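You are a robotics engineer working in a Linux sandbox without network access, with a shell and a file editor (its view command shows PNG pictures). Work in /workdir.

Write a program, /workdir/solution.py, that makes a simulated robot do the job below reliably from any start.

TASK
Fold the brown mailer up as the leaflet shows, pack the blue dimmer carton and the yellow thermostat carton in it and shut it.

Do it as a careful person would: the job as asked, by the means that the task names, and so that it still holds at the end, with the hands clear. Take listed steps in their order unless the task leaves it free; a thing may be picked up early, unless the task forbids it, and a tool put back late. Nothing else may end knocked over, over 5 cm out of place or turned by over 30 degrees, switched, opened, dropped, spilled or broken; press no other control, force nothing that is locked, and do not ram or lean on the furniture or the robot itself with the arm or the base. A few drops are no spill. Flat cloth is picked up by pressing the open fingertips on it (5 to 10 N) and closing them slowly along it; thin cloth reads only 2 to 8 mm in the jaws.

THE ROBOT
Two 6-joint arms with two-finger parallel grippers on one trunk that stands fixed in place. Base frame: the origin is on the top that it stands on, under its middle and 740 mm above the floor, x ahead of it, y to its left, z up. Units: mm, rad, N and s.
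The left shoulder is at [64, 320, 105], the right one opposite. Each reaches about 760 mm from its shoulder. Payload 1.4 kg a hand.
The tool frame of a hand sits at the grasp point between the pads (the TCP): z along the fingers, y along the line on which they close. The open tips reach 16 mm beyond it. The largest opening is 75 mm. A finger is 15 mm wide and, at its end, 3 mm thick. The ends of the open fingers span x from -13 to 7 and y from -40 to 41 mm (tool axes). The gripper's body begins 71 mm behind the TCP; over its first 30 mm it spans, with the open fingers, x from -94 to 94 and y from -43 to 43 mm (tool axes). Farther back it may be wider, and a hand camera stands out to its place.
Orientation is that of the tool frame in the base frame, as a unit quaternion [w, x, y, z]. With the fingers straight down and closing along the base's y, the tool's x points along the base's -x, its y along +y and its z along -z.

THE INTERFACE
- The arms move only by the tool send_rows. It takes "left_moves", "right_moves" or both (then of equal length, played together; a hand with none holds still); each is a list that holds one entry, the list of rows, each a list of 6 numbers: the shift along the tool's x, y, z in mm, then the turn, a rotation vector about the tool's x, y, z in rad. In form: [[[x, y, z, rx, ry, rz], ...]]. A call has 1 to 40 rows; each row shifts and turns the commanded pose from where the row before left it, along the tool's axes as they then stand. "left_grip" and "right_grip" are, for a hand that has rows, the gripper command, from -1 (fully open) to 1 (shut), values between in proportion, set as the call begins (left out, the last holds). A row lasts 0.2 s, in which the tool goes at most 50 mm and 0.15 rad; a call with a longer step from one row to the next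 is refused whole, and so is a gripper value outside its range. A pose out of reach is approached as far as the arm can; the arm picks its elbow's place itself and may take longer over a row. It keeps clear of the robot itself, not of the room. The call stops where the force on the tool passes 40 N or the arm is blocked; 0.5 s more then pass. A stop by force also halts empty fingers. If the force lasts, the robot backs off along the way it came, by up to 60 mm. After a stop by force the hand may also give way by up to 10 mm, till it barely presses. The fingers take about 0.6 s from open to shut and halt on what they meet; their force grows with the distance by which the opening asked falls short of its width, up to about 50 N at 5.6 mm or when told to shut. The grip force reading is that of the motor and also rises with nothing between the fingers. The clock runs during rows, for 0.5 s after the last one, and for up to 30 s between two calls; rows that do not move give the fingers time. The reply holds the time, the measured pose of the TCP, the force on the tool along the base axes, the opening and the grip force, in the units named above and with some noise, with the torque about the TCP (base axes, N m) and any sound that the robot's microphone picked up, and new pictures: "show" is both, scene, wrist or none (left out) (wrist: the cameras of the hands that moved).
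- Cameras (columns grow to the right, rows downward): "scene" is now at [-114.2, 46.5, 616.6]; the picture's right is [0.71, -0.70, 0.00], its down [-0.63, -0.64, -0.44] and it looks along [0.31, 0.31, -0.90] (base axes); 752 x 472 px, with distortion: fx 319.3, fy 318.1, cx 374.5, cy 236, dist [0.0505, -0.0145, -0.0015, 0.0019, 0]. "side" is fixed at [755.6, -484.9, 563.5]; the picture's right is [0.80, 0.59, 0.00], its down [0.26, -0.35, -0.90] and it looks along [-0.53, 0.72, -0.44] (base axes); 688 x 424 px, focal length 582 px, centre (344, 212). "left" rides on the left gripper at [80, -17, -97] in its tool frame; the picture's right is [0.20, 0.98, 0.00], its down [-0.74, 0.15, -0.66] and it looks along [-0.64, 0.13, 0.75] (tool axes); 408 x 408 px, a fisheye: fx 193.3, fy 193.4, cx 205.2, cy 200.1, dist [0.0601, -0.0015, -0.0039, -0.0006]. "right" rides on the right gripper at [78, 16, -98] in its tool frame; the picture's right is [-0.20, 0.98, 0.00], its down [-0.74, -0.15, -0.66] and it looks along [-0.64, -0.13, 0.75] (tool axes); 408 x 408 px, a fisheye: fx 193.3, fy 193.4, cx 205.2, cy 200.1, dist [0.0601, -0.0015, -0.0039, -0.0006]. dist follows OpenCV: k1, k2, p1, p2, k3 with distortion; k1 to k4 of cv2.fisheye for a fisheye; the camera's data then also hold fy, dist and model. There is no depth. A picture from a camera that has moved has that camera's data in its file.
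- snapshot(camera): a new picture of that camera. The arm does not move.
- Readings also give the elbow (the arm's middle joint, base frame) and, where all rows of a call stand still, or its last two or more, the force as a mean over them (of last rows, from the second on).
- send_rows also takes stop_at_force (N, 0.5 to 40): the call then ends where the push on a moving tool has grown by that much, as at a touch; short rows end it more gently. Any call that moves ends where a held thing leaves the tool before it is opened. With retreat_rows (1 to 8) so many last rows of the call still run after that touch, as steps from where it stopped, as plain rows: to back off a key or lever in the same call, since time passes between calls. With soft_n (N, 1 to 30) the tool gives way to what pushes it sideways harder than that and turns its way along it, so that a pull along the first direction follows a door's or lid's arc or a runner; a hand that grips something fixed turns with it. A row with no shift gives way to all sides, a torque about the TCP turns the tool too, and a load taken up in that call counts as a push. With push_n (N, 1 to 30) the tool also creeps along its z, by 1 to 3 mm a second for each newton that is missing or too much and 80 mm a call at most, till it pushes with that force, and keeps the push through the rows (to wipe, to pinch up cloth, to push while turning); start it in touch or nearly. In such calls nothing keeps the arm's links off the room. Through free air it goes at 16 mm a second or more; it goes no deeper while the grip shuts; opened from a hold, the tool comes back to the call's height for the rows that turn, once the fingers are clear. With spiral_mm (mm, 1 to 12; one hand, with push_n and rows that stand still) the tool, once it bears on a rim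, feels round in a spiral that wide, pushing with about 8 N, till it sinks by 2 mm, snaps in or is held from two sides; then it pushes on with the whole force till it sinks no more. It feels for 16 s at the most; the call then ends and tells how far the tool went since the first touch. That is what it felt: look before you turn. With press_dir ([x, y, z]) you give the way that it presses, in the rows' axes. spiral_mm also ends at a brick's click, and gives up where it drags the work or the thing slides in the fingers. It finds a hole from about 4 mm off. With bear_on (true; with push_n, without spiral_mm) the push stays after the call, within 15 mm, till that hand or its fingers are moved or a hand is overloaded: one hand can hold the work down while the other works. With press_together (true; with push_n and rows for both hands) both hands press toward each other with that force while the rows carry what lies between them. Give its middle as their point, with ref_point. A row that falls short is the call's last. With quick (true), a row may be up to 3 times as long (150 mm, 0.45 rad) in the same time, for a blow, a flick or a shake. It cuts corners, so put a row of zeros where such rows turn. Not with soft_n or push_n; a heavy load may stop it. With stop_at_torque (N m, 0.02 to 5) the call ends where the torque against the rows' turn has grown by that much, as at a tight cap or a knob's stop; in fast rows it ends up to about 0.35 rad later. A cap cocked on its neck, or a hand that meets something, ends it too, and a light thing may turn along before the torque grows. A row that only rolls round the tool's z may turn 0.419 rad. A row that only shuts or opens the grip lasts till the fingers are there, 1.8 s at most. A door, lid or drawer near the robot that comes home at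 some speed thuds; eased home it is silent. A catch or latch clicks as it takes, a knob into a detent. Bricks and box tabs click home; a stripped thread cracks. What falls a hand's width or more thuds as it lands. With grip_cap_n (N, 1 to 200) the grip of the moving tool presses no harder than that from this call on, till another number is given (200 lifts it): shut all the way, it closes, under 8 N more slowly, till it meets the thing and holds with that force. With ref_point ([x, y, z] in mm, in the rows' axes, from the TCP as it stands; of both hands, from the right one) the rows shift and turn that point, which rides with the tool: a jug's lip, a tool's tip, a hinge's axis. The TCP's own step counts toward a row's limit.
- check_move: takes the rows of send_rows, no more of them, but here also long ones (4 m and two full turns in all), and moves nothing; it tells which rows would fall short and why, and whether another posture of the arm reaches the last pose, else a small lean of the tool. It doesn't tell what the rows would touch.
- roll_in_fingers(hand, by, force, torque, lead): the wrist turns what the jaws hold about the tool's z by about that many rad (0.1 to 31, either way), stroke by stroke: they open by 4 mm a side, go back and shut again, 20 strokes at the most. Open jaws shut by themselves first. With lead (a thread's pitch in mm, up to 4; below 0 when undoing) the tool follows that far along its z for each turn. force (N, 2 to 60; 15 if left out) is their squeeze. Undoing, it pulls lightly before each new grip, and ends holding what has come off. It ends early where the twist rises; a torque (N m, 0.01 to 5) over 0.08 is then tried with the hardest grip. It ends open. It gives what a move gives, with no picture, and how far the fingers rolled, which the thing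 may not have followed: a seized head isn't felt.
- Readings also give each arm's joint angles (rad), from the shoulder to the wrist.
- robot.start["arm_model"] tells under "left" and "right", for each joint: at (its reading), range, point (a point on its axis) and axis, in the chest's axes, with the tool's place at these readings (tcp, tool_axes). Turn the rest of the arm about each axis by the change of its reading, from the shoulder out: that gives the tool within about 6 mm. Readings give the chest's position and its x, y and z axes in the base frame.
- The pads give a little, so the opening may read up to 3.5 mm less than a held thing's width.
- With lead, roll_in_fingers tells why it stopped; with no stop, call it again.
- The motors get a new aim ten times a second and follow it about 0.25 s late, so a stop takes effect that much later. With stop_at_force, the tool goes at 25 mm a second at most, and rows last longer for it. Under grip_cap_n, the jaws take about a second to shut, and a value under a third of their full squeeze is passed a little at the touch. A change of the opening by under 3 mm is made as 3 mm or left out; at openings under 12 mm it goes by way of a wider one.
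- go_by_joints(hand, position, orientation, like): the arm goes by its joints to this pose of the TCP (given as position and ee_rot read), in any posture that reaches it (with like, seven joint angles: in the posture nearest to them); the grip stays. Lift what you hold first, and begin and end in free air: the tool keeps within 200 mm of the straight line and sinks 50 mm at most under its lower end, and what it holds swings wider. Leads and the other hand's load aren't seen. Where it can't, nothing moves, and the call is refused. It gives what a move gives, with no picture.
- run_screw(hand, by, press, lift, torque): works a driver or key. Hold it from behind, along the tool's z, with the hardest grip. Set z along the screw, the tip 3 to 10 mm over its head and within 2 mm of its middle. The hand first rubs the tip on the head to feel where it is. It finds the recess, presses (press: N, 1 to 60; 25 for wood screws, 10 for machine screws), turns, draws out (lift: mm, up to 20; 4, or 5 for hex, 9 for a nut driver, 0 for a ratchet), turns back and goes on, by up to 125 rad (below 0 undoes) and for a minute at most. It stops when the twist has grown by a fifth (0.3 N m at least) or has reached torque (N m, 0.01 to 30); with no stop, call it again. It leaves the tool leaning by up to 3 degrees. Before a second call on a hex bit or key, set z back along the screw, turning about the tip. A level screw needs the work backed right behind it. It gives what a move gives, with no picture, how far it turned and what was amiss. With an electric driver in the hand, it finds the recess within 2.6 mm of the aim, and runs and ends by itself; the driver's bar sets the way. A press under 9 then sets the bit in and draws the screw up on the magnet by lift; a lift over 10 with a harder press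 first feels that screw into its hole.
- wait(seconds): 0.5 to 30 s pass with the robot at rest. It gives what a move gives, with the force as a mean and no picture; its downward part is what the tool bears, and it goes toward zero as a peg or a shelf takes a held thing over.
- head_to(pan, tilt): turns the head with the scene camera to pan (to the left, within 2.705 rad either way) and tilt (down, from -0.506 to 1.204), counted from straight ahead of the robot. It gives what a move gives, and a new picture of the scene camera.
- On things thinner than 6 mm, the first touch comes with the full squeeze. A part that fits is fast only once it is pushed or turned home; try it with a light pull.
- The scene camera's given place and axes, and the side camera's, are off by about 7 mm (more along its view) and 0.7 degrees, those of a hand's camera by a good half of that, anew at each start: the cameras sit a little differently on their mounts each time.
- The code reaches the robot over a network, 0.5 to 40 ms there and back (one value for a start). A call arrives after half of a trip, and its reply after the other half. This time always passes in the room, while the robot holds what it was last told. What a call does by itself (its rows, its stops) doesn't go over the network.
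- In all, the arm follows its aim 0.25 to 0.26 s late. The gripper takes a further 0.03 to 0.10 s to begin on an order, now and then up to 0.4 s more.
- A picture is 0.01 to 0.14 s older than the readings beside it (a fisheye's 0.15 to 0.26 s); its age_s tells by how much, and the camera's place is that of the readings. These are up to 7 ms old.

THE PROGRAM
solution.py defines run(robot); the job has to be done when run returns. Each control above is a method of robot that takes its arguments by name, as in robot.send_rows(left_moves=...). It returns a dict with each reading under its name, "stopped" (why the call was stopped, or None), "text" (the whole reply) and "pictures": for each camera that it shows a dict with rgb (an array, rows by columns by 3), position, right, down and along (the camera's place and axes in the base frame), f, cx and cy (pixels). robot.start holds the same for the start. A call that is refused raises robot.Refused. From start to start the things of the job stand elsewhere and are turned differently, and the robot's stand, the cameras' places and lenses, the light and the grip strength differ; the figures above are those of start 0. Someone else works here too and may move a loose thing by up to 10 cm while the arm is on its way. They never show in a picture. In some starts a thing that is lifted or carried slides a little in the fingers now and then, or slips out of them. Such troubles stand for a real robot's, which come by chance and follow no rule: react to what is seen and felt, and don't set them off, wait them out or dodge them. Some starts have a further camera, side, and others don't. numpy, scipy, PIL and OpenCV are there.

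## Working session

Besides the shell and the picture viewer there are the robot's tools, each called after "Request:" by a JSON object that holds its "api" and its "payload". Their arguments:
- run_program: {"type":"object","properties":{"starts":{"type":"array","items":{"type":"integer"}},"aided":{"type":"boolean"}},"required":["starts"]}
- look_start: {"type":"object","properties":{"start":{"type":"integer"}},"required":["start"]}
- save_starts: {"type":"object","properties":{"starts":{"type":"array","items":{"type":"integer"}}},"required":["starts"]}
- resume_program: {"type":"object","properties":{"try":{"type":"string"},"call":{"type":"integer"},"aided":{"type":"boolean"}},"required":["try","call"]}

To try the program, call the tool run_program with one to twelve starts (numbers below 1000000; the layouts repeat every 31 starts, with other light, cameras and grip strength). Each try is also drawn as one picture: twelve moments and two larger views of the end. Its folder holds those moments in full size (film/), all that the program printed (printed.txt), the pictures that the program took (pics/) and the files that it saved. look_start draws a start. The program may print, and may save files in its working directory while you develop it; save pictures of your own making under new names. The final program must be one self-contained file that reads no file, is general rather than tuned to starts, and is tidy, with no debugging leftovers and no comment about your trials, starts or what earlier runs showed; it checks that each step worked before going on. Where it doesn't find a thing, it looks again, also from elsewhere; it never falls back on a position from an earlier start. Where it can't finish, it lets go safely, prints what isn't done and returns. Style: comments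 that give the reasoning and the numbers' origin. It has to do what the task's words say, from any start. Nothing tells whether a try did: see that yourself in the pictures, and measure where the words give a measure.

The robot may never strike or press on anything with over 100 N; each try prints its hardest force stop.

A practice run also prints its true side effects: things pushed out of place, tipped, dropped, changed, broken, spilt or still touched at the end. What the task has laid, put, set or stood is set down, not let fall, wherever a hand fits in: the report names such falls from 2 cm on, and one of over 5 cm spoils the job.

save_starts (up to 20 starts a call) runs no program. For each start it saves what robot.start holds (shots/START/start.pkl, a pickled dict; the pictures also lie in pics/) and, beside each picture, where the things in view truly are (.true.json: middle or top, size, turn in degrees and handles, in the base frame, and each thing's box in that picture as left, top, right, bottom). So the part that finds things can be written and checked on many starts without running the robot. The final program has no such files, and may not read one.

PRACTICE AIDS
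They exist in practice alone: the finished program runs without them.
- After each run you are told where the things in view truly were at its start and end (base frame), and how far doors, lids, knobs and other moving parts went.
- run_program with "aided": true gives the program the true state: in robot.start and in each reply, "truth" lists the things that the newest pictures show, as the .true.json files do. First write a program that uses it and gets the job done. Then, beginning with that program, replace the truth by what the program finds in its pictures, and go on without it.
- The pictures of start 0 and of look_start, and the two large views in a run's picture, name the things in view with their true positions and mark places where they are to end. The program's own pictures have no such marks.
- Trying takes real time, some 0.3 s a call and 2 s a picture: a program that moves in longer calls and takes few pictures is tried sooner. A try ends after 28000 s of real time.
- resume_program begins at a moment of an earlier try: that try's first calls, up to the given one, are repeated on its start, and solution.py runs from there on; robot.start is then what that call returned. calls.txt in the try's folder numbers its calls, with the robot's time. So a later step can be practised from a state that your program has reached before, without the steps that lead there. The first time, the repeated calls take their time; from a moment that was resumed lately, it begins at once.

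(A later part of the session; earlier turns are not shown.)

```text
truly, at the start (base frame, mm): brown mailer middle [178.0, -177.0, 2.0], turned 59.0 degrees; blue dimmer carton middle [385.0, 104.0, 19.0], turned -125.0 degrees; brown mailer inside top [175.0, -175.0, 3.0], turned 59.0 degrees; yellow thermostat carton middle [458.0, 52.0, 17.0], turned -125.0 degrees; order board middle [420.0, 79.0, 4.0], turned -125.0 degrees; brown mailer front wall middle [255.0, -224.0, 2.0], turned to 0.0 degrees (shut 90.0, open 0.0); brown mailer right front ear middle [315.0, -125.0, 2.0], turned to -0.0 degrees (shut 90.0, open 0.0); brown mailer left front ear middle [194.0, -323.0, 2.0], turned to -0.0 degrees (shut 90.0, open 0.0); brown mailer right inner wall middle [279.0, -12.0, 2.0], turned to 0.0 degrees (shut 90.0, open 0.0); brown mailer right outer wall middle [243.0, -71.0, 2.0], turned to -0.0 degrees (shut 90.0, open 0.0); brown mailer left outer wall middle [113.0, -284.0, 2.0], turned to -0.0 degrees (shut 90.0, open 0.0); brown mailer right wall top middle [261.0, -41.0, 2.0], turned to 0.0 degrees (shut 90.0, open 0.0); brown mailer left wall top middle [95.0, -314.0, 2.0], turned to 0.0 degrees (shut 90.0, open 0.0); brown mailer left inner wall middle [77.0, -343.0, 2.0], turned to 0.0 degrees (shut 90.0, open 0.0); brown mailer back wall middle [101.0, -130.0, 2.0], turned to -0.0 degrees (shut 90.0, open 0.0); brown mailer right back ear middle [163.0, -32.0, 2.0], turned to 0.0 degrees (shut 90.0, open 0.0)
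truly, at the end (base frame, mm): brown mailer middle [217.0, -4.0, 2.0], turned -90.0 degrees; blue dimmer carton middle [217.0, -32.0, 14.0], turned -178.0 degrees; brown mailer inside top [221.0, -4.0, 3.0], turned -90.0 degrees; yellow thermostat carton middle [458.0, 52.0, 17.0], turned -125.0 degrees; brown mailer right lid wing middle [280.0, -109.0, 123.0], turned to -4.2 degrees (shut 90.0, open 0.0); brown mailer left lid wing middle [279.0, 102.0, 123.0], turned to -1.3 degrees (shut 90.0, open 0.0); brown mailer right wall top middle [218.0, -94.0, 65.0], turned to 89.6 degrees (shut 90.0, open 0.0); brown mailer right outer wall middle [218.0, -97.0, 33.0], turned to 89.6 degrees (shut 90.0, open 0.0); brown mailer left wall top middle [217.0, 87.0, 65.0], turned to 81.4 degrees (shut 90.0, open 0.0); brown mailer right back ear middle [251.0, -94.0, 32.0], turned to 89.5 degrees (shut 90.0, open 0.0); brown mailer right inner wall middle [218.0, -90.0, 34.0], turned to 90.7 degrees (shut 90.0, open 0.0); brown mailer right front ear middle [185.0, -94.0, 32.0], turned to 89.5 degrees (shut 90.0, open 0.0); brown mailer left outer wall middle [217.0, 90.0, 33.0], turned to 89.6 degrees (shut 90.0, open 0.0); brown mailer left back ear middle [250.0, 87.0, 32.0], turned to 89.5 degrees (shut 90.0, open 0.0); brown mailer left front ear middle [184.0, 87.0, 32.0], turned to 89.5 degrees (shut 90.0, open 0.0); brown mailer left inner wall middle [217.0, 83.0, 35.0], turned to 97.8 degrees (shut 90.0, open 0.0)
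truly, parts that move: brown mailer front wall turns from 90 (shut) to 0 (open) degrees: 0 at the start, 0 to 147.2 on the way, 89.5 at the end; brown mailer right front ear turns from 90 (shut) to 0 (open) degrees: -0 at the start, -51.6 to 144.3 on the way, 89.5 at the end; brown mailer left front ear turns from 90 (shut) to 0 (open) degrees: -0 at the start, -28.3 to 147.8 on the way, 89.5 at the end; brown mailer right inner wall turns from 90 (shut) to 0 (open) degrees: 0 at the start, -0.6 to 109.9 on the way, 90.7 at the end; brown mailer right outer wall turns from 90 (shut) to 0 (open) degrees: -0 at the start, -0.1 to 90.4 on the way, 89.6 at the end; brown mailer left outer wall turns from 90 (shut) to 0 (open) degrees: -0 at the start, -0.1 to 90.4 on the way, 89.6 at the end; brown mailer right wall top turns from 90 (shut) to 0 (open) degrees: 0 at the start, -0.5 to 130.3 on the way, 89.6 at the end; brown mailer left wall top turns from 90 (shut) to 0 (open) degrees: 0 at the start, 0 to 99.1 on the way, 81.4 at the end
Not done: pack the yellow thermostat carton; fold the wings and the tuck; lower the lid; tuck the lid in; press the lid shut

start 109: the program ran to its end; ended at 2054 s after 847 calls; force stops 0; side effects: none; picture: runs/095_start109/film.png
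truly, at the start (base frame, mm): brown mailer middle [268.0, 198.0, 2.0], turned 60.0 degrees; blue dimmer carton middle [99.0, 649.0, 19.0], turned -142.0 degrees; brown mailer inside top [264.0, 200.0, 3.0], turned 60.0 degrees; yellow thermostat carton middle [155.0, 578.0, 17.0], turned -142.0 degrees; brown mailer right front ear middle [403.0, 254.0, 2.0], turned to -0.0 degrees (shut 90.0, open 0.0); brown mailer right wall top middle [348.0, 337.0, 2.0], turned to 0.0 degrees (shut 90.0, open 0.0); brown mailer right outer wall middle [330.0, 306.0, 2.0], turned to -0.0 degrees (shut 90.0, open 0.0); brown mailer right inner wall middle [365.0, 366.0, 2.0], turned to 0.0 degrees (shut 90.0, open 0.0); brown mailer front wall middle [346.0, 153.0, 2.0], turned to 0.0 degrees (shut 90.0, open 0.0); brown mailer right back ear middle [248.0, 343.0, 2.0], turned to 0.0 degrees (shut 90.0, open 0.0); brown mailer back wall middle [189.0, 243.0, 2.0], turned to -0.0 degrees (shut 90.0, open 0.0); brown mailer right lid wing middle [164.0, 379.0, 2.0], turned to 0.0 degrees (shut 90.0, open 0.0); brown mailer left front ear middle [287.0, 53.0, 2.0], turned to -0.0 degrees (shut 90.0, open 0.0); brown mailer left outer wall middle [205.0, 90.0, 2.0], turned to -0.0 degrees (shut 90.0, open 0.0); brown mailer lid middle [112.0, 288.0, 2.0], turned to -0.0 degrees (shut 90.0, open 0.0); brown mailer left back ear middle [133.0, 142.0, 2.0], turned to 0.0 degrees (shut 90.0, open 0.0)
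truly, at the end (base frame, mm): brown mailer middle [295.0, -88.0, 2.0], turned -32.0 degrees; blue dimmer carton middle [320.0, -98.0, 14.0], turned -124.0 degrees; brown mailer inside top [297.0, -84.0, 3.0], turned -32.0 degrees; yellow thermostat carton middle [267.0, -61.0, 12.0], turned -120.0 degrees; brown mailer tuck flap middle [263.0, -138.0, 125.0], turned to 56.5 degrees (shut 90.0, open 0.0); order board middle [127.0, 618.0, 4.0], turned -142.0 degrees; brown mailer front wall middle [264.0, -137.0, 33.0], turned to 90.9 degrees (shut 90.0, open 0.0); brown mailer right front ear middle [354.0, -163.0, 31.0], turned to 89.5 degrees (shut 90.0, open 0.0); brown mailer right lid wing middle [359.0, -131.0, 82.0], turned to 102.6 degrees (shut 90.0, open 0.0); brown mailer right wall top middle [371.0, -136.0, 65.0], turned to 87.4 degrees (shut 90.0, open 0.0); brown mailer right outer wall middle [374.0, -137.0, 33.0], turned to 89.6 degrees (shut 90.0, open 0.0); brown mailer right inner wall middle [368.0, -134.0, 34.0], turned to 92.0 degrees (shut 90.0, open 0.0); brown mailer lid middle [301.0, -77.0, 99.0], turned to 51.5 degrees (shut 90.0, open 0.0); brown mailer right back ear middle [388.0, -108.0, 31.0], turned to 89.5 degrees (shut 90.0, open 0.0); brown mailer left front ear middle [202.0, -67.0, 31.0], turned to 89.5 degrees (shut 90.0, open 0.0); brown mailer left lid wing middle [228.0, -48.0, 82.0], turned to 100.6 degrees (shut 90.0, open 0.0)
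truly, parts that move: brown mailer right front ear turns from 90 (shut) to 0 (open) degrees: -0 at the start, -23.7 to 152.2 on the way, 89.5 at the end; brown mailer right wall top turns from 90 (shut) to 0 (open) degrees: 0 at the start, -0.2 to 128.9 on the way, 87.4 at the end; brown mailer right outer wall turns from 90 (shut) to 0 (open) degrees: -0 at the start, -0.1 to 90.4 on the way, 89.6 at the end; brown mailer right inner wall turns from 90 (shut) to 0 (open) degrees: 0 at the start, 0 to 97.8 on the way, 92 at the end; brown mailer front wall turns from 90 (shut) to 0 (open) degrees: 0 at the start, 0 to 145 on the way, 90.9 at the end; brown mailer right back ear turns from 90 (shut) to 0 (open) degrees: 0 at the start, -72.5 to 142.3 on the way, 89.5 at the end; brown mailer back wall turns from 90 (shut) to 0 (open) degrees: -0 at the start, -0 to 161 on the way, 91.2 at the end; brown mailer right lid wing turns from 90 (shut) to 0 (open) degrees: 0 at the start, -3.9 to 172 on the way, 102.6 at the end
Not done: tuck the lid in; press the lid shut

start 110: the program ran to its end; ended at 1138 s after 491 calls; force stops 0; side effects: none; picture: runs/095_start110/film.png
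truly, at the start (base frame, mm): brown mailer middle [255.0, 191.0, 2.0], turned 64.0 degrees; blue dimmer carton middle [159.0, 570.0, 19.0], turned -142.0 degrees; brown mailer inside top [251.0, 193.0, 3.0], turned 64.0 degrees; yellow thermostat carton middle [215.0, 500.0, 17.0], turned -142.0 degrees; brown mailer right front ear middle [386.0, 256.0, 2.0], turned to -0.0 degrees (shut 90.0, open 0.0); brown mailer right wall top middle [325.0, 334.0, 2.0], turned to 0.0 degrees (shut 90.0, open 0.0); brown mailer right outer wall middle [310.0, 303.0, 2.0], turned to -0.0 degrees (shut 90.0, open 0.0); brown mailer right inner wall middle [340.0, 365.0, 2.0], turned to 0.0 degrees (shut 90.0, open 0.0); brown mailer front wall middle [336.0, 151.0, 2.0], turned to 0.0 degrees (shut 90.0, open 0.0); brown mailer right back ear middle [226.0, 335.0, 2.0], turned to 0.0 degrees (shut 90.0, open 0.0); brown mailer back wall middle [173.0, 231.0, 2.0], turned to -0.0 degrees (shut 90.0, open 0.0); brown mailer right lid wing middle [140.0, 365.0, 2.0], turned to 0.0 degrees (shut 90.0, open 0.0); brown mailer left front ear middle [283.0, 47.0, 2.0], turned to -0.0 degrees (shut 90.0, open 0.0); brown mailer left outer wall middle [199.0, 79.0, 2.0], turned to -0.0 degrees (shut 90.0, open 0.0); brown mailer lid middle [94.0, 270.0, 2.0], turned to -0.0 degrees (shut 90.0, open 0.0); order board middle [186.0, 537.0, 4.0], turned -142.0 degrees
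truly, at the end (base frame, mm): brown mailer middle [304.0, 24.0, 2.0], turned -90.0 degrees; blue dimmer carton middle [306.0, -5.0, 14.0], turned 180.0 degrees; brown mailer inside top [308.0, 24.0, 3.0], turned -90.0 degrees; yellow thermostat carton middle [312.0, 59.0, 12.0], turned -179.0 degrees; order board middle [189.0, 545.0, 4.0], turned -142.0 degrees; brown mailer left wall top middle [304.0, 114.0, 65.0], turned to 82.9 degrees (shut 90.0, open 0.0); brown mailer left front ear middle [271.0, 115.0, 32.0], turned to 89.5 degrees (shut 90.0, open 0.0); brown mailer left outer wall middle [304.0, 118.0, 33.0], turned to 89.6 degrees (shut 90.0, open 0.0); brown mailer left inner wall middle [304.0, 111.0, 34.0], turned to 96.4 degrees (shut 90.0, open 0.0); brown mailer left lid wing middle [305.0, 102.0, 39.0], turned to 100.8 degrees (shut 90.0, open 0.0); brown mailer left back ear middle [336.0, 114.0, 31.0], turned to 89.5 degrees (shut 90.0, open 0.0); brown mailer right wall top middle [303.0, -66.0, 64.0], turned to 91.1 degrees (shut 90.0, open 0.0); brown mailer right front ear middle [270.0, -66.0, 32.0], turned to 89.5 degrees (shut 90.0, open 0.0); brown mailer right outer wall middle [303.0, -69.0, 33.0], turned to 89.6 degrees (shut 90.0, open 0.0); brown mailer right inner wall middle [303.0, -62.0, 33.0], turned to 88.2 degrees (shut 90.0, open 0.0); brown mailer right back ear middle [335.0, -66.0, 31.0], turned to 89.5 degrees (shut 90.0, open 0.0)
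truly, parts that move: brown mailer right front ear turns from 90 (shut) to 0 (open) degrees: -0 at the start, -70.4 to 150 on the way, 89.5 at the end; brown mailer right wall top turns from 90 (shut) to 0 (open) degrees: 0 at the start, -2.1 to 115.1 on the way, 91.1 at the end; brown mailer right outer wall turns from 90 (shut) to 0 (open) degrees: -0 at the start, -0.1 to 90.4 on the way, 89.6 at the end; brown mailer right inner wall turns from 90 (shut) to 0 (open) degrees: 0 at the start, 0 to 106.4 on the way, 88.2 at the end; brown mailer front wall turns from 90 (shut) to 0 (open) degrees: 0 at the start, 0 to 159.1 on the way, 89.5 at the end; brown mailer right back ear turns from 90 (shut) to 0 (open) degrees: 0 at the start, -73.8 to 147.2 on the way, 89.5 at the end; brown mailer back wall turns from 90 (shut) to 0 (open) degrees: -0 at the start, -0 to 161.4 on the way, 90.9 at the end; brown mailer right lid wing turns from 90 (shut) to 0 (open) degrees: 0 at the start, -1.8 to 172 on the way, 103.1 at the end
The mailer is folded, packed and shut.

start 115: the program ran to its end; ended at 1342 s after 581 calls; force stops 1, the hardest at 40 N; side effects: none; picture: runs/095_start115/film.png
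truly, at the start (base frame, mm): brown mailer middle [154.0, 117.0, 2.0], turned -105.0 degrees; blue dimmer carton middle [244.0, -169.0, 19.0], turned -150.0 degrees; brown mailer inside top [158.0, 116.0, 3.0], turned -105.0 degrees; yellow thermostat carton middle [290.0, -246.0, 17.0], turned -150.0 degrees; brown mailer left lid wing middle [355.0, 173.0, 2.0], turned to 0.0 degrees (shut 90.0, open 0.0); order board middle [266.0, -206.0, 4.0], turned -150.0 degrees; brown mailer left back ear middle [270.0, 207.0, 2.0], turned to 0.0 degrees (shut 90.0, open 0.0); brown mailer left inner wall middle [204.0, 305.0, 2.0], turned to 0.0 degrees (shut 90.0, open 0.0); brown mailer left wall top middle [195.0, 272.0, 2.0], turned to 0.0 degrees (shut 90.0, open 0.0); mailer leaflet middle [569.0, 110.0, 133.0], turned -108.0 degrees; brown mailer left outer wall middle [186.0, 238.0, 2.0], turned to -0.0 degrees (shut 90.0, open 0.0); brown mailer lid middle [327.0, 71.0, 2.0], turned to -0.0 degrees (shut 90.0, open 0.0); brown mailer tuck flap middle [409.0, 49.0, 2.0], turned to -0.0 degrees (shut 90.0, open 0.0); brown mailer back wall middle [241.0, 94.0, 2.0], turned to -0.0 degrees (shut 90.0, open 0.0); brown mailer right lid wing middle [301.0, -31.0, 2.0], turned to 0.0 degrees (shut 90.0, open 0.0); brown mailer left front ear middle [97.0, 253.0, 2.0], turned to -0.0 degrees (shut 90.0, open 0.0)
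truly, at the end (base frame, mm): brown mailer middle [301.0, 72.0, 2.0], turned -68.0 degrees; blue dimmer carton middle [244.0, -169.0, 19.0], turned -150.0 degrees; brown mailer inside top [305.0, 74.0, 3.0], turned -68.0 degrees; yellow thermostat carton middle [290.0, -246.0, 17.0], turned -150.0 degrees; order board middle [266.0, -206.0, 4.0], turned -150.0 degrees; brown mailer left inner wall middle [242.0, 218.0, 55.0], turned to 8.2 degrees (shut 90.0, open 0.0); brown mailer left wall top middle [243.0, 216.0, 21.0], turned to 64.2 degrees (shut 90.0, open 0.0); brown mailer left lid wing middle [347.0, 204.0, 111.0], turned to 5.9 degrees (shut 90.0, open 0.0); brown mailer left outer wall middle [255.0, 187.0, 9.0], turned to 14.2 degrees (shut 90.0, open 0.0); brown mailer left back ear middle [316.0, 187.0, 40.0], turned to 65.9 degrees (shut 90.0, open 0.0); brown mailer left front ear middle [238.0, 145.0, 31.0], turned to 87.1 degrees (shut 90.0, open 0.0); brown mailer right front ear middle [267.0, -55.0, 33.0], turned to -54.0 degrees (shut 90.0, open 0.0); brown mailer right wall top middle [350.0, -49.0, 54.0], turned to 63.0 degrees (shut 90.0, open 0.0); brown mailer right inner wall middle [341.0, -29.0, 80.0], turned to 18.1 degrees (shut 90.0, open 0.0); brown mailer right outer wall middle [343.0, -33.0, 26.0], turned to 51.4 degrees (shut 90.0, open 0.0); brown mailer lid middle [388.0, 107.0, 110.0], turned to 37.1 degrees (shut 90.0, open 0.0)
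truly, parts that move: brown mailer left lid wing turns from 90 (shut) to 0 (open) degrees: 0 at the start, -0.2 to 19.7 on the way, 5.9 at the end; brown mailer left back ear turns from 90 (shut) to 0 (open) degrees: 0 at the start, -33.9 to 135.4 on the way, 65.9 at the end; brown mailer left inner wall turns from 90 (shut) to 0 (open) degrees: 0 at the start, -0.3 to 40.6 on the way, 8.2 at the end; brown mailer left wall top turns from 90 (shut) to 0 (open) degrees: 0 at the start, -1.2 to 113.9 on the way, 64.2 at the end; brown mailer left outer wall turns from 90 (shut) to 0 (open) degrees: -0 at the start, -0.1 to 59.4 on the way, 14.2 at the end; brown mailer lid turns from 90 (shut) to 0 (open) degrees: -0 at the start, -0.3 to 76.5 on the way, 37.1 at the end; brown mailer tuck flap turns from 90 (shut) to 0 (open) degrees: -0 at the start, -6.4 to 3.8 on the way, -1.1 at the end; brown mailer back wall turns from 90 (shut) to 0 (open) degrees: -0 at the start, -0 to 150 on the way, 54.4 at the end
Not done: roll the right side wall over; roll the left side wall over; pack the blue dimmer carton; pack the yellow thermostat carton; fold the wings and the tuck; lower the lid; tuck the lid in; press the lid shut
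```

```bash
cd /workdir; for r in runs/095_*; do echo "--- $r"; cut -c1-150 $r/out.txt | grep "^##\|#[2-5]\|!!" | grep -v "folded, packed"; done
```

```text
--- runs/095_start100
  !! call 350 roll the left side wall over: stopped in row 5 (left hand): the held thing left the tool; the commanded pose is now the measured one
  !! call 358 roll the left side wall over: stopped in row 3 (left hand): the held thing left the tool; the commanded pose is now the measured one
--- runs/095_start103
--- runs/095_start105
  !! call 436 roll the right side wall over: stopped in row 4 (right hand): the held thing left the tool; the commanded pose is now the measured one
--- runs/095_start106
  !! call 439 roll the right side wall over: stopped in row 5 (right hand): the held thing left the tool; the commanded pose is now the measured one
  !! call 448 roll the right side wall over: stopped in row 1 (right hand): the held thing left the tool; the commanded pose is now the measured one
--- runs/095_start108
  !! call 117 raise the back wall: left hand out of reach, approached as far as the arm can: row 4 (row 4: the arm would meet the other arm; short by 
## a hand fell short of its way
  !! call 125 raise the back wall: left hand out of reach, approached as far as the arm can: row 2 (row 2: the arm would meet the other arm; short by 
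  !! call 127 raise the back wall: left hand out of reach, approached as far as the arm can: row 1 (row 1: the arm would meet the other arm; short by 
## the yellow thermostat carton is nowhere to be seen
== 469 t1117 pack the yellow thermostat carton #2
## the yellow thermostat carton is nowhere to be seen
== 492 t1167 pack the yellow thermostat carton #3
## the yellow thermostat carton is nowhere to be seen
== 506 t1195 pack the yellow thermostat carton #4
## the yellow thermostat carton is nowhere to be seen
== 529 t1245 pack the yellow thermostat carton #5
## the yellow thermostat carton is nowhere to be seen
## could not pack the yellow thermostat carton
## Not done: pack the yellow thermostat carton; fold the wings and the tuck; lower the lid; tuck the lid in; press the lid shut
--- runs/095_start109
  !! call 264 fold the right ears in: stopped in row 3 (right hand): the arm was blocked (forearm on something outside); the commanded pose is now the
## stopped in row 3 (right hand): the arm was blocked (forearm on something outside); the commanded pose is now the measured one
  !! call 268 fold the right ears in: stopped in row 2 (right hand): the arm was blocked (forearm on something outside); the commanded pose is now the
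== 357 t898 fold the right ears in #2
  !! call 363 fold the right ears in: stopped in row 4 (right hand): the arm was blocked (forearm on something outside); the commanded pose is now the
## stopped in row 4 (right hand): the arm was blocked (forearm on something outside); the commanded pose is now the measured one
  !! call 367 fold the right ears in: stopped in row 3 (right hand): the arm was blocked (forearm on something outside); the commanded pose is now the
== 438 t1103 fold the right ears in #3
  !! call 572 roll the left side wall over: stopped in row 4 (left hand): the held thing left the tool; the commanded pose is now the measured one
== 594 t1456 roll the left side wall over #2
  !! call 631 roll the right side wall over: stopped in row 3 (right hand): the held thing left the tool; the commanded pose is now the measured one
== 774 t1875 tuck the lid in #2
== 791 t1917 tuck the lid in #3
== 808 t1960 tuck the lid in #4
== 825 t2003 tuck the lid in #5
## the right hand cannot reach [ 292. -155.  115.]
## could not tuck the lid in
## Not done: tuck the lid in; press the lid shut
--- runs/095_start110
  !! call 317 roll the left side wall over: stopped in row 3 (left hand): the held thing left the tool; the commanded pose is now the measured one
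--- runs/095_start115
  !! call 30 : stopped in row 34 (right hand): the force on the tool passed its limit at 40 N (the readings are from after the stop); the commanded po
## stopped in row 34 (right hand): the force on the tool passed its limit at 40 N (the readings are from after the stop); the commanded pose is now th
  !! call 117 raise the back wall: stopped in row 5 (right hand): the arm was blocked (forearm on something outside); the commanded pose is now the me
## stopped in row 5 (right hand): the arm was blocked (forearm on something outside); the commanded pose is now the measured one
  !! call 121 raise the back wall: stopped in row 4 (right hand): the arm was blocked (forearm on something outside); the commanded pose is now the me
## the left hand has no way to [230. 400. 110.]
== 402 t942 right the long walls #2
## the right hand has no way to [ 300. -330.  110.]
## the inner wall does not go down
== 447 t1046 roll the right side wall over #2
## the inner wall does not go down
== 485 t1132 roll the right side wall over #3
## the inner wall does not go down
== 514 t1194 roll the right side wall over #4
## the inner wall does not go down
== 552 t1282 roll the right side wall over #5
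## the inner wall does not go down
## could not roll the right side wall over
## Not done: roll the right side wall over; roll the left side wall over; pack the blue dimmer carton; pack the yellow thermostat carton; fold the win
--- runs/095_start94
  !! call 313 roll the left side wall over: stopped in row 4 (left hand): the held thing left the tool; the commanded pose is now the measured one
  !! call 348 roll the right side wall over: stopped in row 3 (right hand): the held thing left the tool; the commanded pose is now the measured one
  !! call 356 roll the right side wall over: stopped in row 3 (right hand): the held thing left the tool; the commanded pose is now the measured one
  !! call 484 tuck the lid in: stopped in row 4 (right hand): the held thing left the tool; the commanded pose is now the measured one
--- runs/095_start95
  !! call 125 raise the front wall: left hand out of reach, approached as far as the arm can: row 12 (row 12: the arm would meet the robot's body; sho
  !! call 337 roll the right side wall over: stopped in row 4 (right hand): the held thing left the tool; the commanded pose is now the measured one
  !! call 345 roll the right side wall over: stopped in row 3 (right hand): the held thing left the tool; the commanded pose is now the measured one
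== 362 t847 roll the right side wall over #2
--- runs/095_start97
--- runs/095_start99
  !! call 315 roll the right side wall over: stopped in row 3 (right hand): the held thing left the tool; the commanded pose is now the measured one
  !! call 323 roll the right side wall over: stopped in row 3 (right hand): the held thing left the tool; the commanded pose is now the measured one
  !! call 353 roll the left side wall over: stopped in row 3 (left hand): the held thing left the tool; the commanded pose is now the measured one
```

```bash
cd /workdir; cat tmp/t11.py; python3 tmp/t11.py 095 | cut -c1-200
```

```text
# lid steps: true lid/tuck/back/front per call
import sys,pickle,glob,os,re; sys.path.insert(0,'/workdir'); os.chdir('/workdir/tmp')
from solution import *
import builtins; print=builtins.print
st=pickle.load(open('../shots/0/start.pkl','rb')); arms={n:Arm(n,st) for n in('left','right')}
for d in sorted(glob.glob(f'../runs/{sys.argv[1]}*')):
    if not os.path.exists(d+'/log.pkl'): continue
    log=pickle.load(open(d+'/log.pkl','rb')); M=None; H={}; line=''; last=None; tag=None; tries=0
    for e in log:
        r=e['reply']; now={}
        for t in r.get('truth') or []:
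            if t['name']=='brown mailer': M=vec(*t['centre'][:2],t['yaw']*RAD)
            elif 'now' in t: now[''.join(w[0] for w in t['name'].split()[2:])]=t['now']
        H.update(now)
        for A in arms.values(): A.read(r)
        if not e['tag'].startswith(('tuck','press the lid')): continue
        A=arms['right']; A.command,A.offset,_=e['cmd']['right']; p=within(M,A.pose()[0])
        if e['name']=='head_to':
            if line and p[2]<140 and abs(p[0])>200: print(d[8:],line,f"=> l{H.get('l',0):.0f} t{H.get('tf',0):.0f} M{M[:2].round()} {M[2]/RAD:.0f}"); line=''
            continue
        if abs(p[0])<60:
            if not line: line=f"{e['n']} {e['tag'][:5]}"
            line+=f" [{p[1]:.0f},{p[2]:.0f} w{A.opening:.0f}: "+' '.join(f"{k[0]}{now[k]:.0f}" for k in('l','tf') if k in now)+']'
095_start100 515 tuck  [-3,168 w71: l31 t61] [-16,143 w71: l38 t64] [-15,137 w61: l42 t79] [-16,127 w51: l48 t102] [-19,120 w42: l53 t115] [-26,105 w42: l62 t115] [-30,96 w41: l65 t114] [-32,91 w39: l
095_start100 529 press [-17,137 w0: l65 t104] [-27,65 w0: l91 t88] [-27,65 w0: l91 t88] [-29,76 w0: l91 t88] [-29,124 w0: l91 t88] => l91 t88 M[306.  10.] -90
095_start103 460 tuck  [3,168 w71: l31 t62] [-11,143 w71: l38 t64] [-13,134 w61: l44 t80] [-15,126 w52: l50 t101] [-21,117 w42: l56 t115] [-27,102 w42: l66 t115] [-32,92 w42: l72 t113] [-36,85 w39: l7
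095_start103 474 press [-19,125 w0: l73 t102] [-24,64 w0: l91 t88] [-24,64 w0: l91 t88] [-24,74 w0: l91 t88] [-25,122 w0: l91 t88] => l91 t88 M[312.  14.] -91
095_start105 546 tuck  [-15,162 w71: l31 t61] [-23,134 w71: l42 t70] [-20,128 w61: l46 t85] [-15,126 w51: l46 t103] [-17,119 w41: l50 t115] [-23,108 w41: l58 t115] [-28,99 w41: l63 t115] [-30,95 w39: 
095_start105 560 press [-13,138 w0: l63 t104] [-26,66 w0: l91 t88] [-26,66 w0: l91 t88] [-26,76 w0: l91 t88] [-27,122 w0: l91 t88] => l91 t88 M[299.  -6.] -93
095_start106 552 tuck  [-2,169 w71: l31 t61] [-15,143 w71: l38 t64] [-16,136 w61: l44 t79] [-16,127 w51: l48 t101] [-19,120 w42: l53 t115] [-26,107 w42: l62 t115] [-31,97 w41: l67 t114] [-34,90 w41: l
095_start106 566 press [-20,129 w0: l70 t103] [-28,66 w0: l91 t88] [-28,66 w0: l91 t88] [-29,77 w0: l91 t88] [-28,125 w0: l91 t88] => l91 t88 M[311.  20.] -93
095_start109 761 tuck  [2,171 w71: l31 t61] [-11,146 w71: l37 t63] [-9,140 w62: l47 t67] [-17,131 w52: l58 t68] [10,131 w42: l55 t62] [3,123 w42: l63 t62] [-4,110 w42: l74 t62] [-6,104 w38: l76 t62] [
095_start109 778 tuck  [-25,142 w60: l49 t61] [-27,115 w60: l67 t61] [-20,118 w60: l67 t61] [-22,116 w52: l71 t61] [2,122 w42: l64 t61] [-1,116 w42: l69 t61] [-5,107 w42: l76 t61] [-8,99 w38: l80 t61]
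095_start110 470 tuck  [3,171 w71: l31 t61] [-12,145 w71: l36 t63] [-14,137 w61: l44 t76] [-16,126 w51: l49 t99] [-19,120 w42: l53 t115] [-26,106 w42: l63 t115] [-30,95 w41: l68 t113] [-34,90 w41: l71
095_start110 484 press [-20,131 w0: l70 t103] [-28,65 w0: l91 t88] [-28,65 w0: l91 t88] [-29,76 w0: l91 t88] [-28,125 w0: l91 t88] => l91 t88 M[304.  24.] -90
095_start94 477 tuck  [2,170 w71: l30 t60] [-13,146 w71: l36 t63] [-14,138 w61: l43 t78] [-15,129 w51: l47 t99] [-18,120 w42: l52 t115] [-24,106 w42: l61 t115] [-28,96 w41: l64 t114] [-30,94 w40: l66 
095_start94 494 press [-12,139 w0: l64 t104] [-24,64 w0: l91 t88] [-24,64 w0: l91 t88] [-27,76 w0: l91 t88] [-27,122 w0: l91 t88] => l91 t88 M[303.  11.] -91
095_start95 516 tuck  [-3,168 w70: l31 t61] [-14,143 w70: l38 t65] [-16,134 w61: l45 t80] [-19,124 w51: l50 t101] [-21,118 w42: l52 t115] [-27,107 w41: l58 t115] [-30,98 w41: l63 t114] [-32,93 w39: l6
095_start95 530 press [-19,136 w0: l64 t104] [-27,65 w0: l91 t88] [-27,65 w0: l91 t88] [-29,73 w0: l91 t88] [-28,123 w0: l91 t88] => l91 t88 M[298.  29.] -98
095_start97 469 tuck  [-2,165 w71: l31 t61] [-17,139 w71: l40 t66] [-14,134 w61: l43 t82] [-14,126 w51: l47 t102] [-18,118 w42: l52 t115] [-23,106 w42: l59 t115] [-30,98 w40: l66 t111] [-30,93 w39: l6
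095_start97 483 press [-11,139 w0: l64 t104] [-23,65 w0: l91 t88] [-23,65 w0: l91 t88] [-25,76 w0: l91 t88] [-25,123 w0: l91 t88] => l91 t88 M[308.  11.] -95
095_start99 465 tuck  [-2,170 w71: l31 t61] [-15,144 w71: l38 t63] [-16,136 w61: l43 t81] [-17,126 w52: l48 t101] [-21,118 w41: l53 t115] [-27,106 w41: l61 t115] [-31,96 w41: l67 t114] [-33,90 w41: l7
095_start99 479 press [-21,132 w0: l69 t104] [-28,65 w0: l91 t88] [-28,65 w0: l91 t88] [-29,75 w0: l91 t88] [-29,124 w0: l91 t88] => l91 t88 M[314.  20.] -90
```

```bash
cd /workdir; F='^[0-9]* t[0-9]* [a-z]* *|  *$'; cut -c1-170 runs/095_start109/out.txt | grep -v "^   [0-9]* t[0-9]* seen\|^survey\|plan.*here [0-9.]* cpu\|^[0-9]*       " | head -80; python3 tmp/lg.py 095_start109 745 775 | grep -v "$F"
```

```text
wall 06:04:57
   plan raise the back wall: here inf -> [285. -15. 196.] 0.33 cpu4
35 t84 seen [155.   9.] 78 d0.000 s0.84 e[4.  2.2] -0.2 
== 77 t171 raise the back wall #1
115 t265 seen [282. -16.] -165 d0.001 s1.00 e[2.4 2.6] -0.2 f33 b92 be+-36 be--24
== 115 t265 raise the front wall #1
135 t326 seen [283. -17.] -166 d0.001 s1.00 e[2.9 2.5] 0.0 f94(85) b91 fe+-11 be+-36 fe-3(-10) be--25
   plan fold the left ears in: here inf -> [280. -80. -90.] 0.52 cpu25
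144 t355 seen [280. -79.] -90 d0.000 s1.00 e[3.2 1.4] -0.4 f83 b86 fe+-11 be+-37 fe--10 be--36
== 144 t355 fold the left ears in #1
177 t425 seen [279. -78.] -91 d0.000 s1.00 e[2.2 1.5] -0.8 f72 b80 fe+-8 be+-37 fe-85 be-86
   plan fold the right ears in: here inf -> [ 295.    0. -100.] 0.38 cpu39
186 t450 seen [291.  -3.] -101 d0.000 s1.00 e[2.1 2.3] -0.8 f70 b81 fe+-7 be+-36 fe-88 be-86
195 t473 seen [292.  -2.] -101 d0.000 s1.00 e[1.8 1.8] -1.1 f68 b79 fe+-7 be+-36 fe-88(84) be-86
204 t497 seen [290.  -2.] -101 d0.000 s1.00 e[2.  2.1] -0.1 f67 b79 fe+-7 be+-36 fe-88 be-86
213 t521 seen [290.  -2.] -101 d0.000 s1.00 e[2.1 2. ] -1.0 f67 b79 fe+-7 be+-36 fe-88 be-86
222 t545 seen [290.  -2.] -101 d0.000 s1.00 e[2.4 1.9] -0.4 f67 b79 fe+-7 be+-36 fe-89(84) be-86
231 t570 seen [288.  -1.] -101 d0.000 s1.00 e[2.2 2.6] -0.4 f67 b80 fe+-8 be+-36 fe-88 be-86
240 t593 seen [290.  -1.] -101 d0.000 s1.00 e[2.5 2. ] -0.4 f67 b80 fe+-8 be+-35 fe-88 be-86
249 t617 seen [290.  -3.] -101 d0.000 s1.00 e[2.7 2.4] -1.0 f67 b81 fe+-8 be+-36 fe-88 be-86
258 t641 seen [287.  -2.] -101 d0.000 s1.00 e[2.1 2.3] -0.4 f67 b81 fe+-6 be+-37(-32) fe-88 be-85
== 258 t641 fold the right ears in #1
  !! call 264 fold the right ears in: stopped in row 3 (right hand): the arm was blocked (forearm on something outside); the commanded pose is now the measured one
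## stopped in row 3 (right hand): the arm was blocked (forearm on something outside); the commanded pose is now the measured one
  !! call 268 fold the right ears in: stopped in row 2 (right hand): the arm was blocked (forearm on something outside); the commanded pose is now the measured one
276 t682 seen [287.  -2.] -101 d0.000 s1.00 e[2.4 2. ] -0.2 f67 b80 fe+-7 be+-36 fe-87 be-85
   plan fold the right ears in: here 1.63 -> [ 295.    0. -100.] 0.38 cpu107
285 t706 seen [291.  -0.] -101 d0.000 s1.00 e[1.9 1.9] -0.9 f67 b79 fe+-7 be+-36 fe-88 be-86
294 t730 seen [291.  -3.] -101 d0.000 s1.00 e[1.5 2.4] -0.8 f67 b79 fe+-7 be+-36 fe-87 be-86
303 t754 seen [290.  -3.] -101 d0.000 s1.00 e[2.5 2.3] -1.0 f67 b80 fe+-7 be+-35 fe-88 be-85
312 t778 seen [289.  -2.] -101 d0.000 s1.00 e[2.1 1.8] -0.3 f67 b81 fe+-8 be+-36 fe-88 be-86
321 t802 seen [288.  -2.] -101 d0.000 s1.00 e[1.8 2. ] -1.0 f67 b81 fe+-8 be+-35 fe-87 be-85
330 t826 seen [290.  -1.] -101 d0.000 s1.00 e[1.7 2.3] -0.9 f67 b80 fe+-7 be+-36 fe-87 be-86
339 t851 seen [288.  -1.] -101 d0.000 s1.00 e[1.9 1.8] -0.9 f67 b79 fe+-7 be+-36 fe-87 be-86
348 t875 seen [289.  -2.] -101 d0.000 s1.00 e[2.1 1.9] -1.0 f67 b79 fe+-8 be+-35 fe-88 be-86
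357 t898 seen [290.  -2.] -101 d0.000 s1.00 e[2.6 2. ] -0.9 f67 b80 fe+-7 be+-36 fe-87 be-86
== 357 t898 fold the right ears in #2
  !! call 363 fold the right ears in: stopped in row 4 (right hand): the arm was blocked (forearm on something outside); the commanded pose is now the measured one
## stopped in row 4 (right hand): the arm was blocked (forearm on something outside); the commanded pose is now the measured one
  !! call 367 fold the right ears in: stopped in row 3 (right hand): the arm was blocked (forearm on something outside); the commanded pose is now the measured one
375 t940 seen [290.  -2.] -101 d0.000 s1.00 e[1.9 1.7] -0.9 f67 b80 fe+-8 be+-35 fe-87 be-85
   plan fold the right ears in: here 1.47 -> [310.  20. -90.] 0.40 cpu176
384 t964 seen [304.  15.] -91 d0.000 s1.00 e[2.3 0.8] -0.3 f67 b79 fe+-8 be+-36 fe-88(84) be-85
393 t986 seen [306.  18.] -91 d0.000 s1.00 e[2.  1.6] -0.8 f67 b79 fe+-9 be+-36 fe-88(84) be-85
402 t1009 seen [306.  18.] -91 d0.000 s1.00 e[1.1 1.1] -0.8 f67 b79 fe+-9 be+-36 fe-88(84) be-85
411 t1032 seen [306.  18.] -91 d0.000 s1.00 e[1.8 0.7] -0.7 f67 b79 fe+-9 be+-35 fe-88(84) be-85
420 t1056 seen [306.  18.] -91 d0.000 s1.00 e[1.9 1.1] -0.6 f67 b80 fe+-9 be+-35 fe-88(84) be-85
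429 t1079 seen [306.  19.] -91 d0.000 s1.00 e[1.9 0.8] -0.6 f67 b79 fe+-9 be+-36 fe-87 be-85
438 t1103 seen [306.  18.] -91 d0.000 s1.00 e[2.5 1.5] -0.6 f67 b80 fe+-9 be+-35 fe-88(84) be-85
== 438 t1103 fold the right ears in #3
472 t1172 seen [308.  18.] -90 d0.000 s1.00 e[3.7 1. ] -0.5 f70 b72 l-6 fe+88 be+81 fe-87 be-86
== 472 t1172 crease the left side wall #1
504 t1250 seen [307.  15.] -90 d0.000 s1.00 e[2.7 1.1] 0.1 f70 b71 fe+89 be+81 fe-86 be-85 o-22(18) t-42(70) i-37(9)
== 504 t1250 crease the right side wall #1
541 t1335 seen [306.  14.] -90 d0.000 s1.00 e[2.3 2. ] -0.2 f71 b73 fe+88 be+80 o+18 t+43(74) i+41(10) fe-86 be-85 o-22 t-45(70) i-34(9)
== 541 t1335 right the long walls #1
555 t1378 seen [308.  13.] -90 d0.000 s1.00 e[4.4 1.2] 0.0 f83 b89 fe+89(85) be+81 o+14 t+46(74) i+42(10) fe-84 be-85 o-11 t-44(70) i-39(9)
== 555 t1378 roll the left side wall over #1
  !! call 572 roll the left side wall over: stopped in row 4 (left hand): the held thing left the tool; the commanded pose is now the measured one
594 t1456 seen [314.  -3.] -90 d0.000 s1.00 e[4.  1.6] -0.2 f87 b90 fe+90(85) be+81 o+14 t+43(73) i+41(10) fe-88 be-88 o-91 t-93(70) i-87(109)
== 594 t1456 roll the left side wall over #2
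618 t1509 seen [318.  -2.] -90 d0.000 s1.00 e[3.2 0.3] 0.1 f89 b90 fe+89 be+88(83) o+14 t+44(73) i+42(10) L[-1]
== 618 t1509 roll the right side wall over #1
  !! call 631 roll the right side wall over: stopped in row 3 (right hand): the held thing left the tool; the commanded pose is now the measured one
  ~~ call 641 roll the right side wall over: heard: click, click
  ~~ call 649 roll the right side wall over: heard: click, click
653 t1577 seen [319.   3.] -90 d0.000 s1.00 e[4.2 1.7] -1.0 f86 b90 L[-1, 1]
== 653 t1577 pack the blue dimmer carton #1
   carton blue [100.9 659.8] 307 foot8 w50.0 vs head [ 2.8  6.8 -6.9] [ 1.9 10.8]
673 t1622 seen [321.   3.] -90 d0.002 s0.96 e[5.4 1.1] -0.3 f86 b89 L[-1, 1]
== 673 t1622 pack the yellow thermostat carton #1
   carton yellow [157.2 588.8] 304 foot8 w42.0 vs head [ 2.6  5.9 -3.5] [2.2 9.8]
693 t1663 seen [322.   3.] -91 d0.002 s0.92 e[5.2 1.4] -0.7 f86 b90 L[-1, 1]
   plan fold the wings and the tuck: here 1.50 -> [325. -20. -90.] 0.41 cpu268
702 t1682 seen [324. -16.] -90 d0.002 s0.92 e[5.3 0.9] -0.5 f86 b90 L[-1, 1]
711 t1703 seen [325. -18.] -91 d0.000 s0.91 e[4.7 1.1] -0.8 f86 b90 L[-1, 1]
== 711 t1703 fold the wings and the tuck #1
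750 t1804 seen [335. -15.] -91 d0.000 s0.87 e[4.7 0.9] -0.0 f87 b90 t56 w+105 w-104 L[-1, 1]
== 750 t1804 lower the lid #1
757 t1832 seen [335.  -4.] -92 d0.006 s0.83 e[6.1 1. ] -0.6 f88 b90 l34 t58 w+99 w-99 L[-1, 1]
745 t1791 wait | l -48,62,118 e-2,-2,2 F-2,-2,0 w7 g60 | r 46,62,118 e1,-4,2 F1,-2,0 w7 g38 | M=319,-18,-91 rfe=90 rwt=86 row=90 riw=93 fw=89 rbe=90 bw=90 rlw=172 lfe=90 low=90 l=-1 lbe=90 lwt=82 liw=98 tf=56 llw=172  
746 t1792  | l -49,49,115 e-2,0,-1 F-1,5,0 w36 | r 45,50,116 e0,-1,-0 F1,5,-0 w36 | M=327,-18,-92 rlw=142 llw=140  
747 t1794  | l -124,48,116 e1,-2,-0 F3,-2,-3 w36 | r 129,50,116 e1,-1,0 F-2,-3,-0 w36 | M=330,-16,-91 rlw=104 llw=101  
748 t1799  | fw=90  
751 t1812  | r 10,77,205 e3,-2,3 F0,1,3 w0 |   
753 t1818  | r 9,-9,137 e-11,9,25 F0,0,2 w0 | M=335,-4,-90 rwt=87 bw=91 rlw=103 l=49 tf=61  
754 t1824  | r 9,-12,127 e-7,7,17 F-1,2,3 w0 | l=54  
755 t1826  | r 13,22,187 e1,0,0 F0,-1,-2 w0 | M=329,-5,-91 l=31  
758 t1839  | l -37,96,71 e-2,1,-0 F-1,11,1 w0 |   
760 t1842  | l -17,70,44 e-2,0,-2 F1,2,0 w0 |   
761 t1846  | r 21,2,171 e0,0,2 F1,-2,-1 w71 |   
762 t1848  | r -2,-11,146 e-1,0,4 F-2,3,1 w71 | l=37 tf=63  
763 t1850  | l -18,65,45 e-2,5,-1 F0,2,-1 w0 | r -4,-9,140 e-3,-4,7 F-1,2,3 w62 | l=47 tf=67  
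764 t1851  | l -16,65,45 e-1,12,-0 F1,5,1 w0 | r -4,-17,131 e-4,-15,5 F1,-2,4 w52 | M=330,-4,-91 l=58 tf=68  
765 t1853  | l -16,65,45 e-2,10,-1 F-1,-1,-0 w0 | r -5,10,131 e-5,6,11 F-2,3,3 w42 | M=326,-5,-89 l=55 tf=62  
766 t1854  | r -5,3,123 e-6,7,15 F-2,3,3 w42 | l=63  
767 t1856  | l -17,65,46 e-3,6,0 F-1,-4,-0 w0 | r -6,-4,110 e-6,8,16 F-2,3,3 w42 | M=325,-5,-89 l=74  
768 t1857  | l -16,65,46 e-2,3,-0 F-2,-7,-1 w0 | r -6,-6,104 e-6,9,19 F2,1,3 w38 | l=76  
770 t1863  | l -12,82,48 e-1,-2,2 F-1,-2,-1 w0 | r -5,-9,98 e-6,12,17 F-1,2,1 w54 | M=321,-4,-88 l=84 tf=61  
771 t1866  | l -72,135,105 e-1,1,-1 F-1,-4,-1 w0 | r 19,-24,127 e-5,6,12 F-1,1,2 w54 | M=302,-18,-83 l=70  
772 t1870  | M=298,-23,-82 l=49  
775 t1882  | l -39,96,68 e-4,2,-3 F0,-1,-0 w0 |   
```

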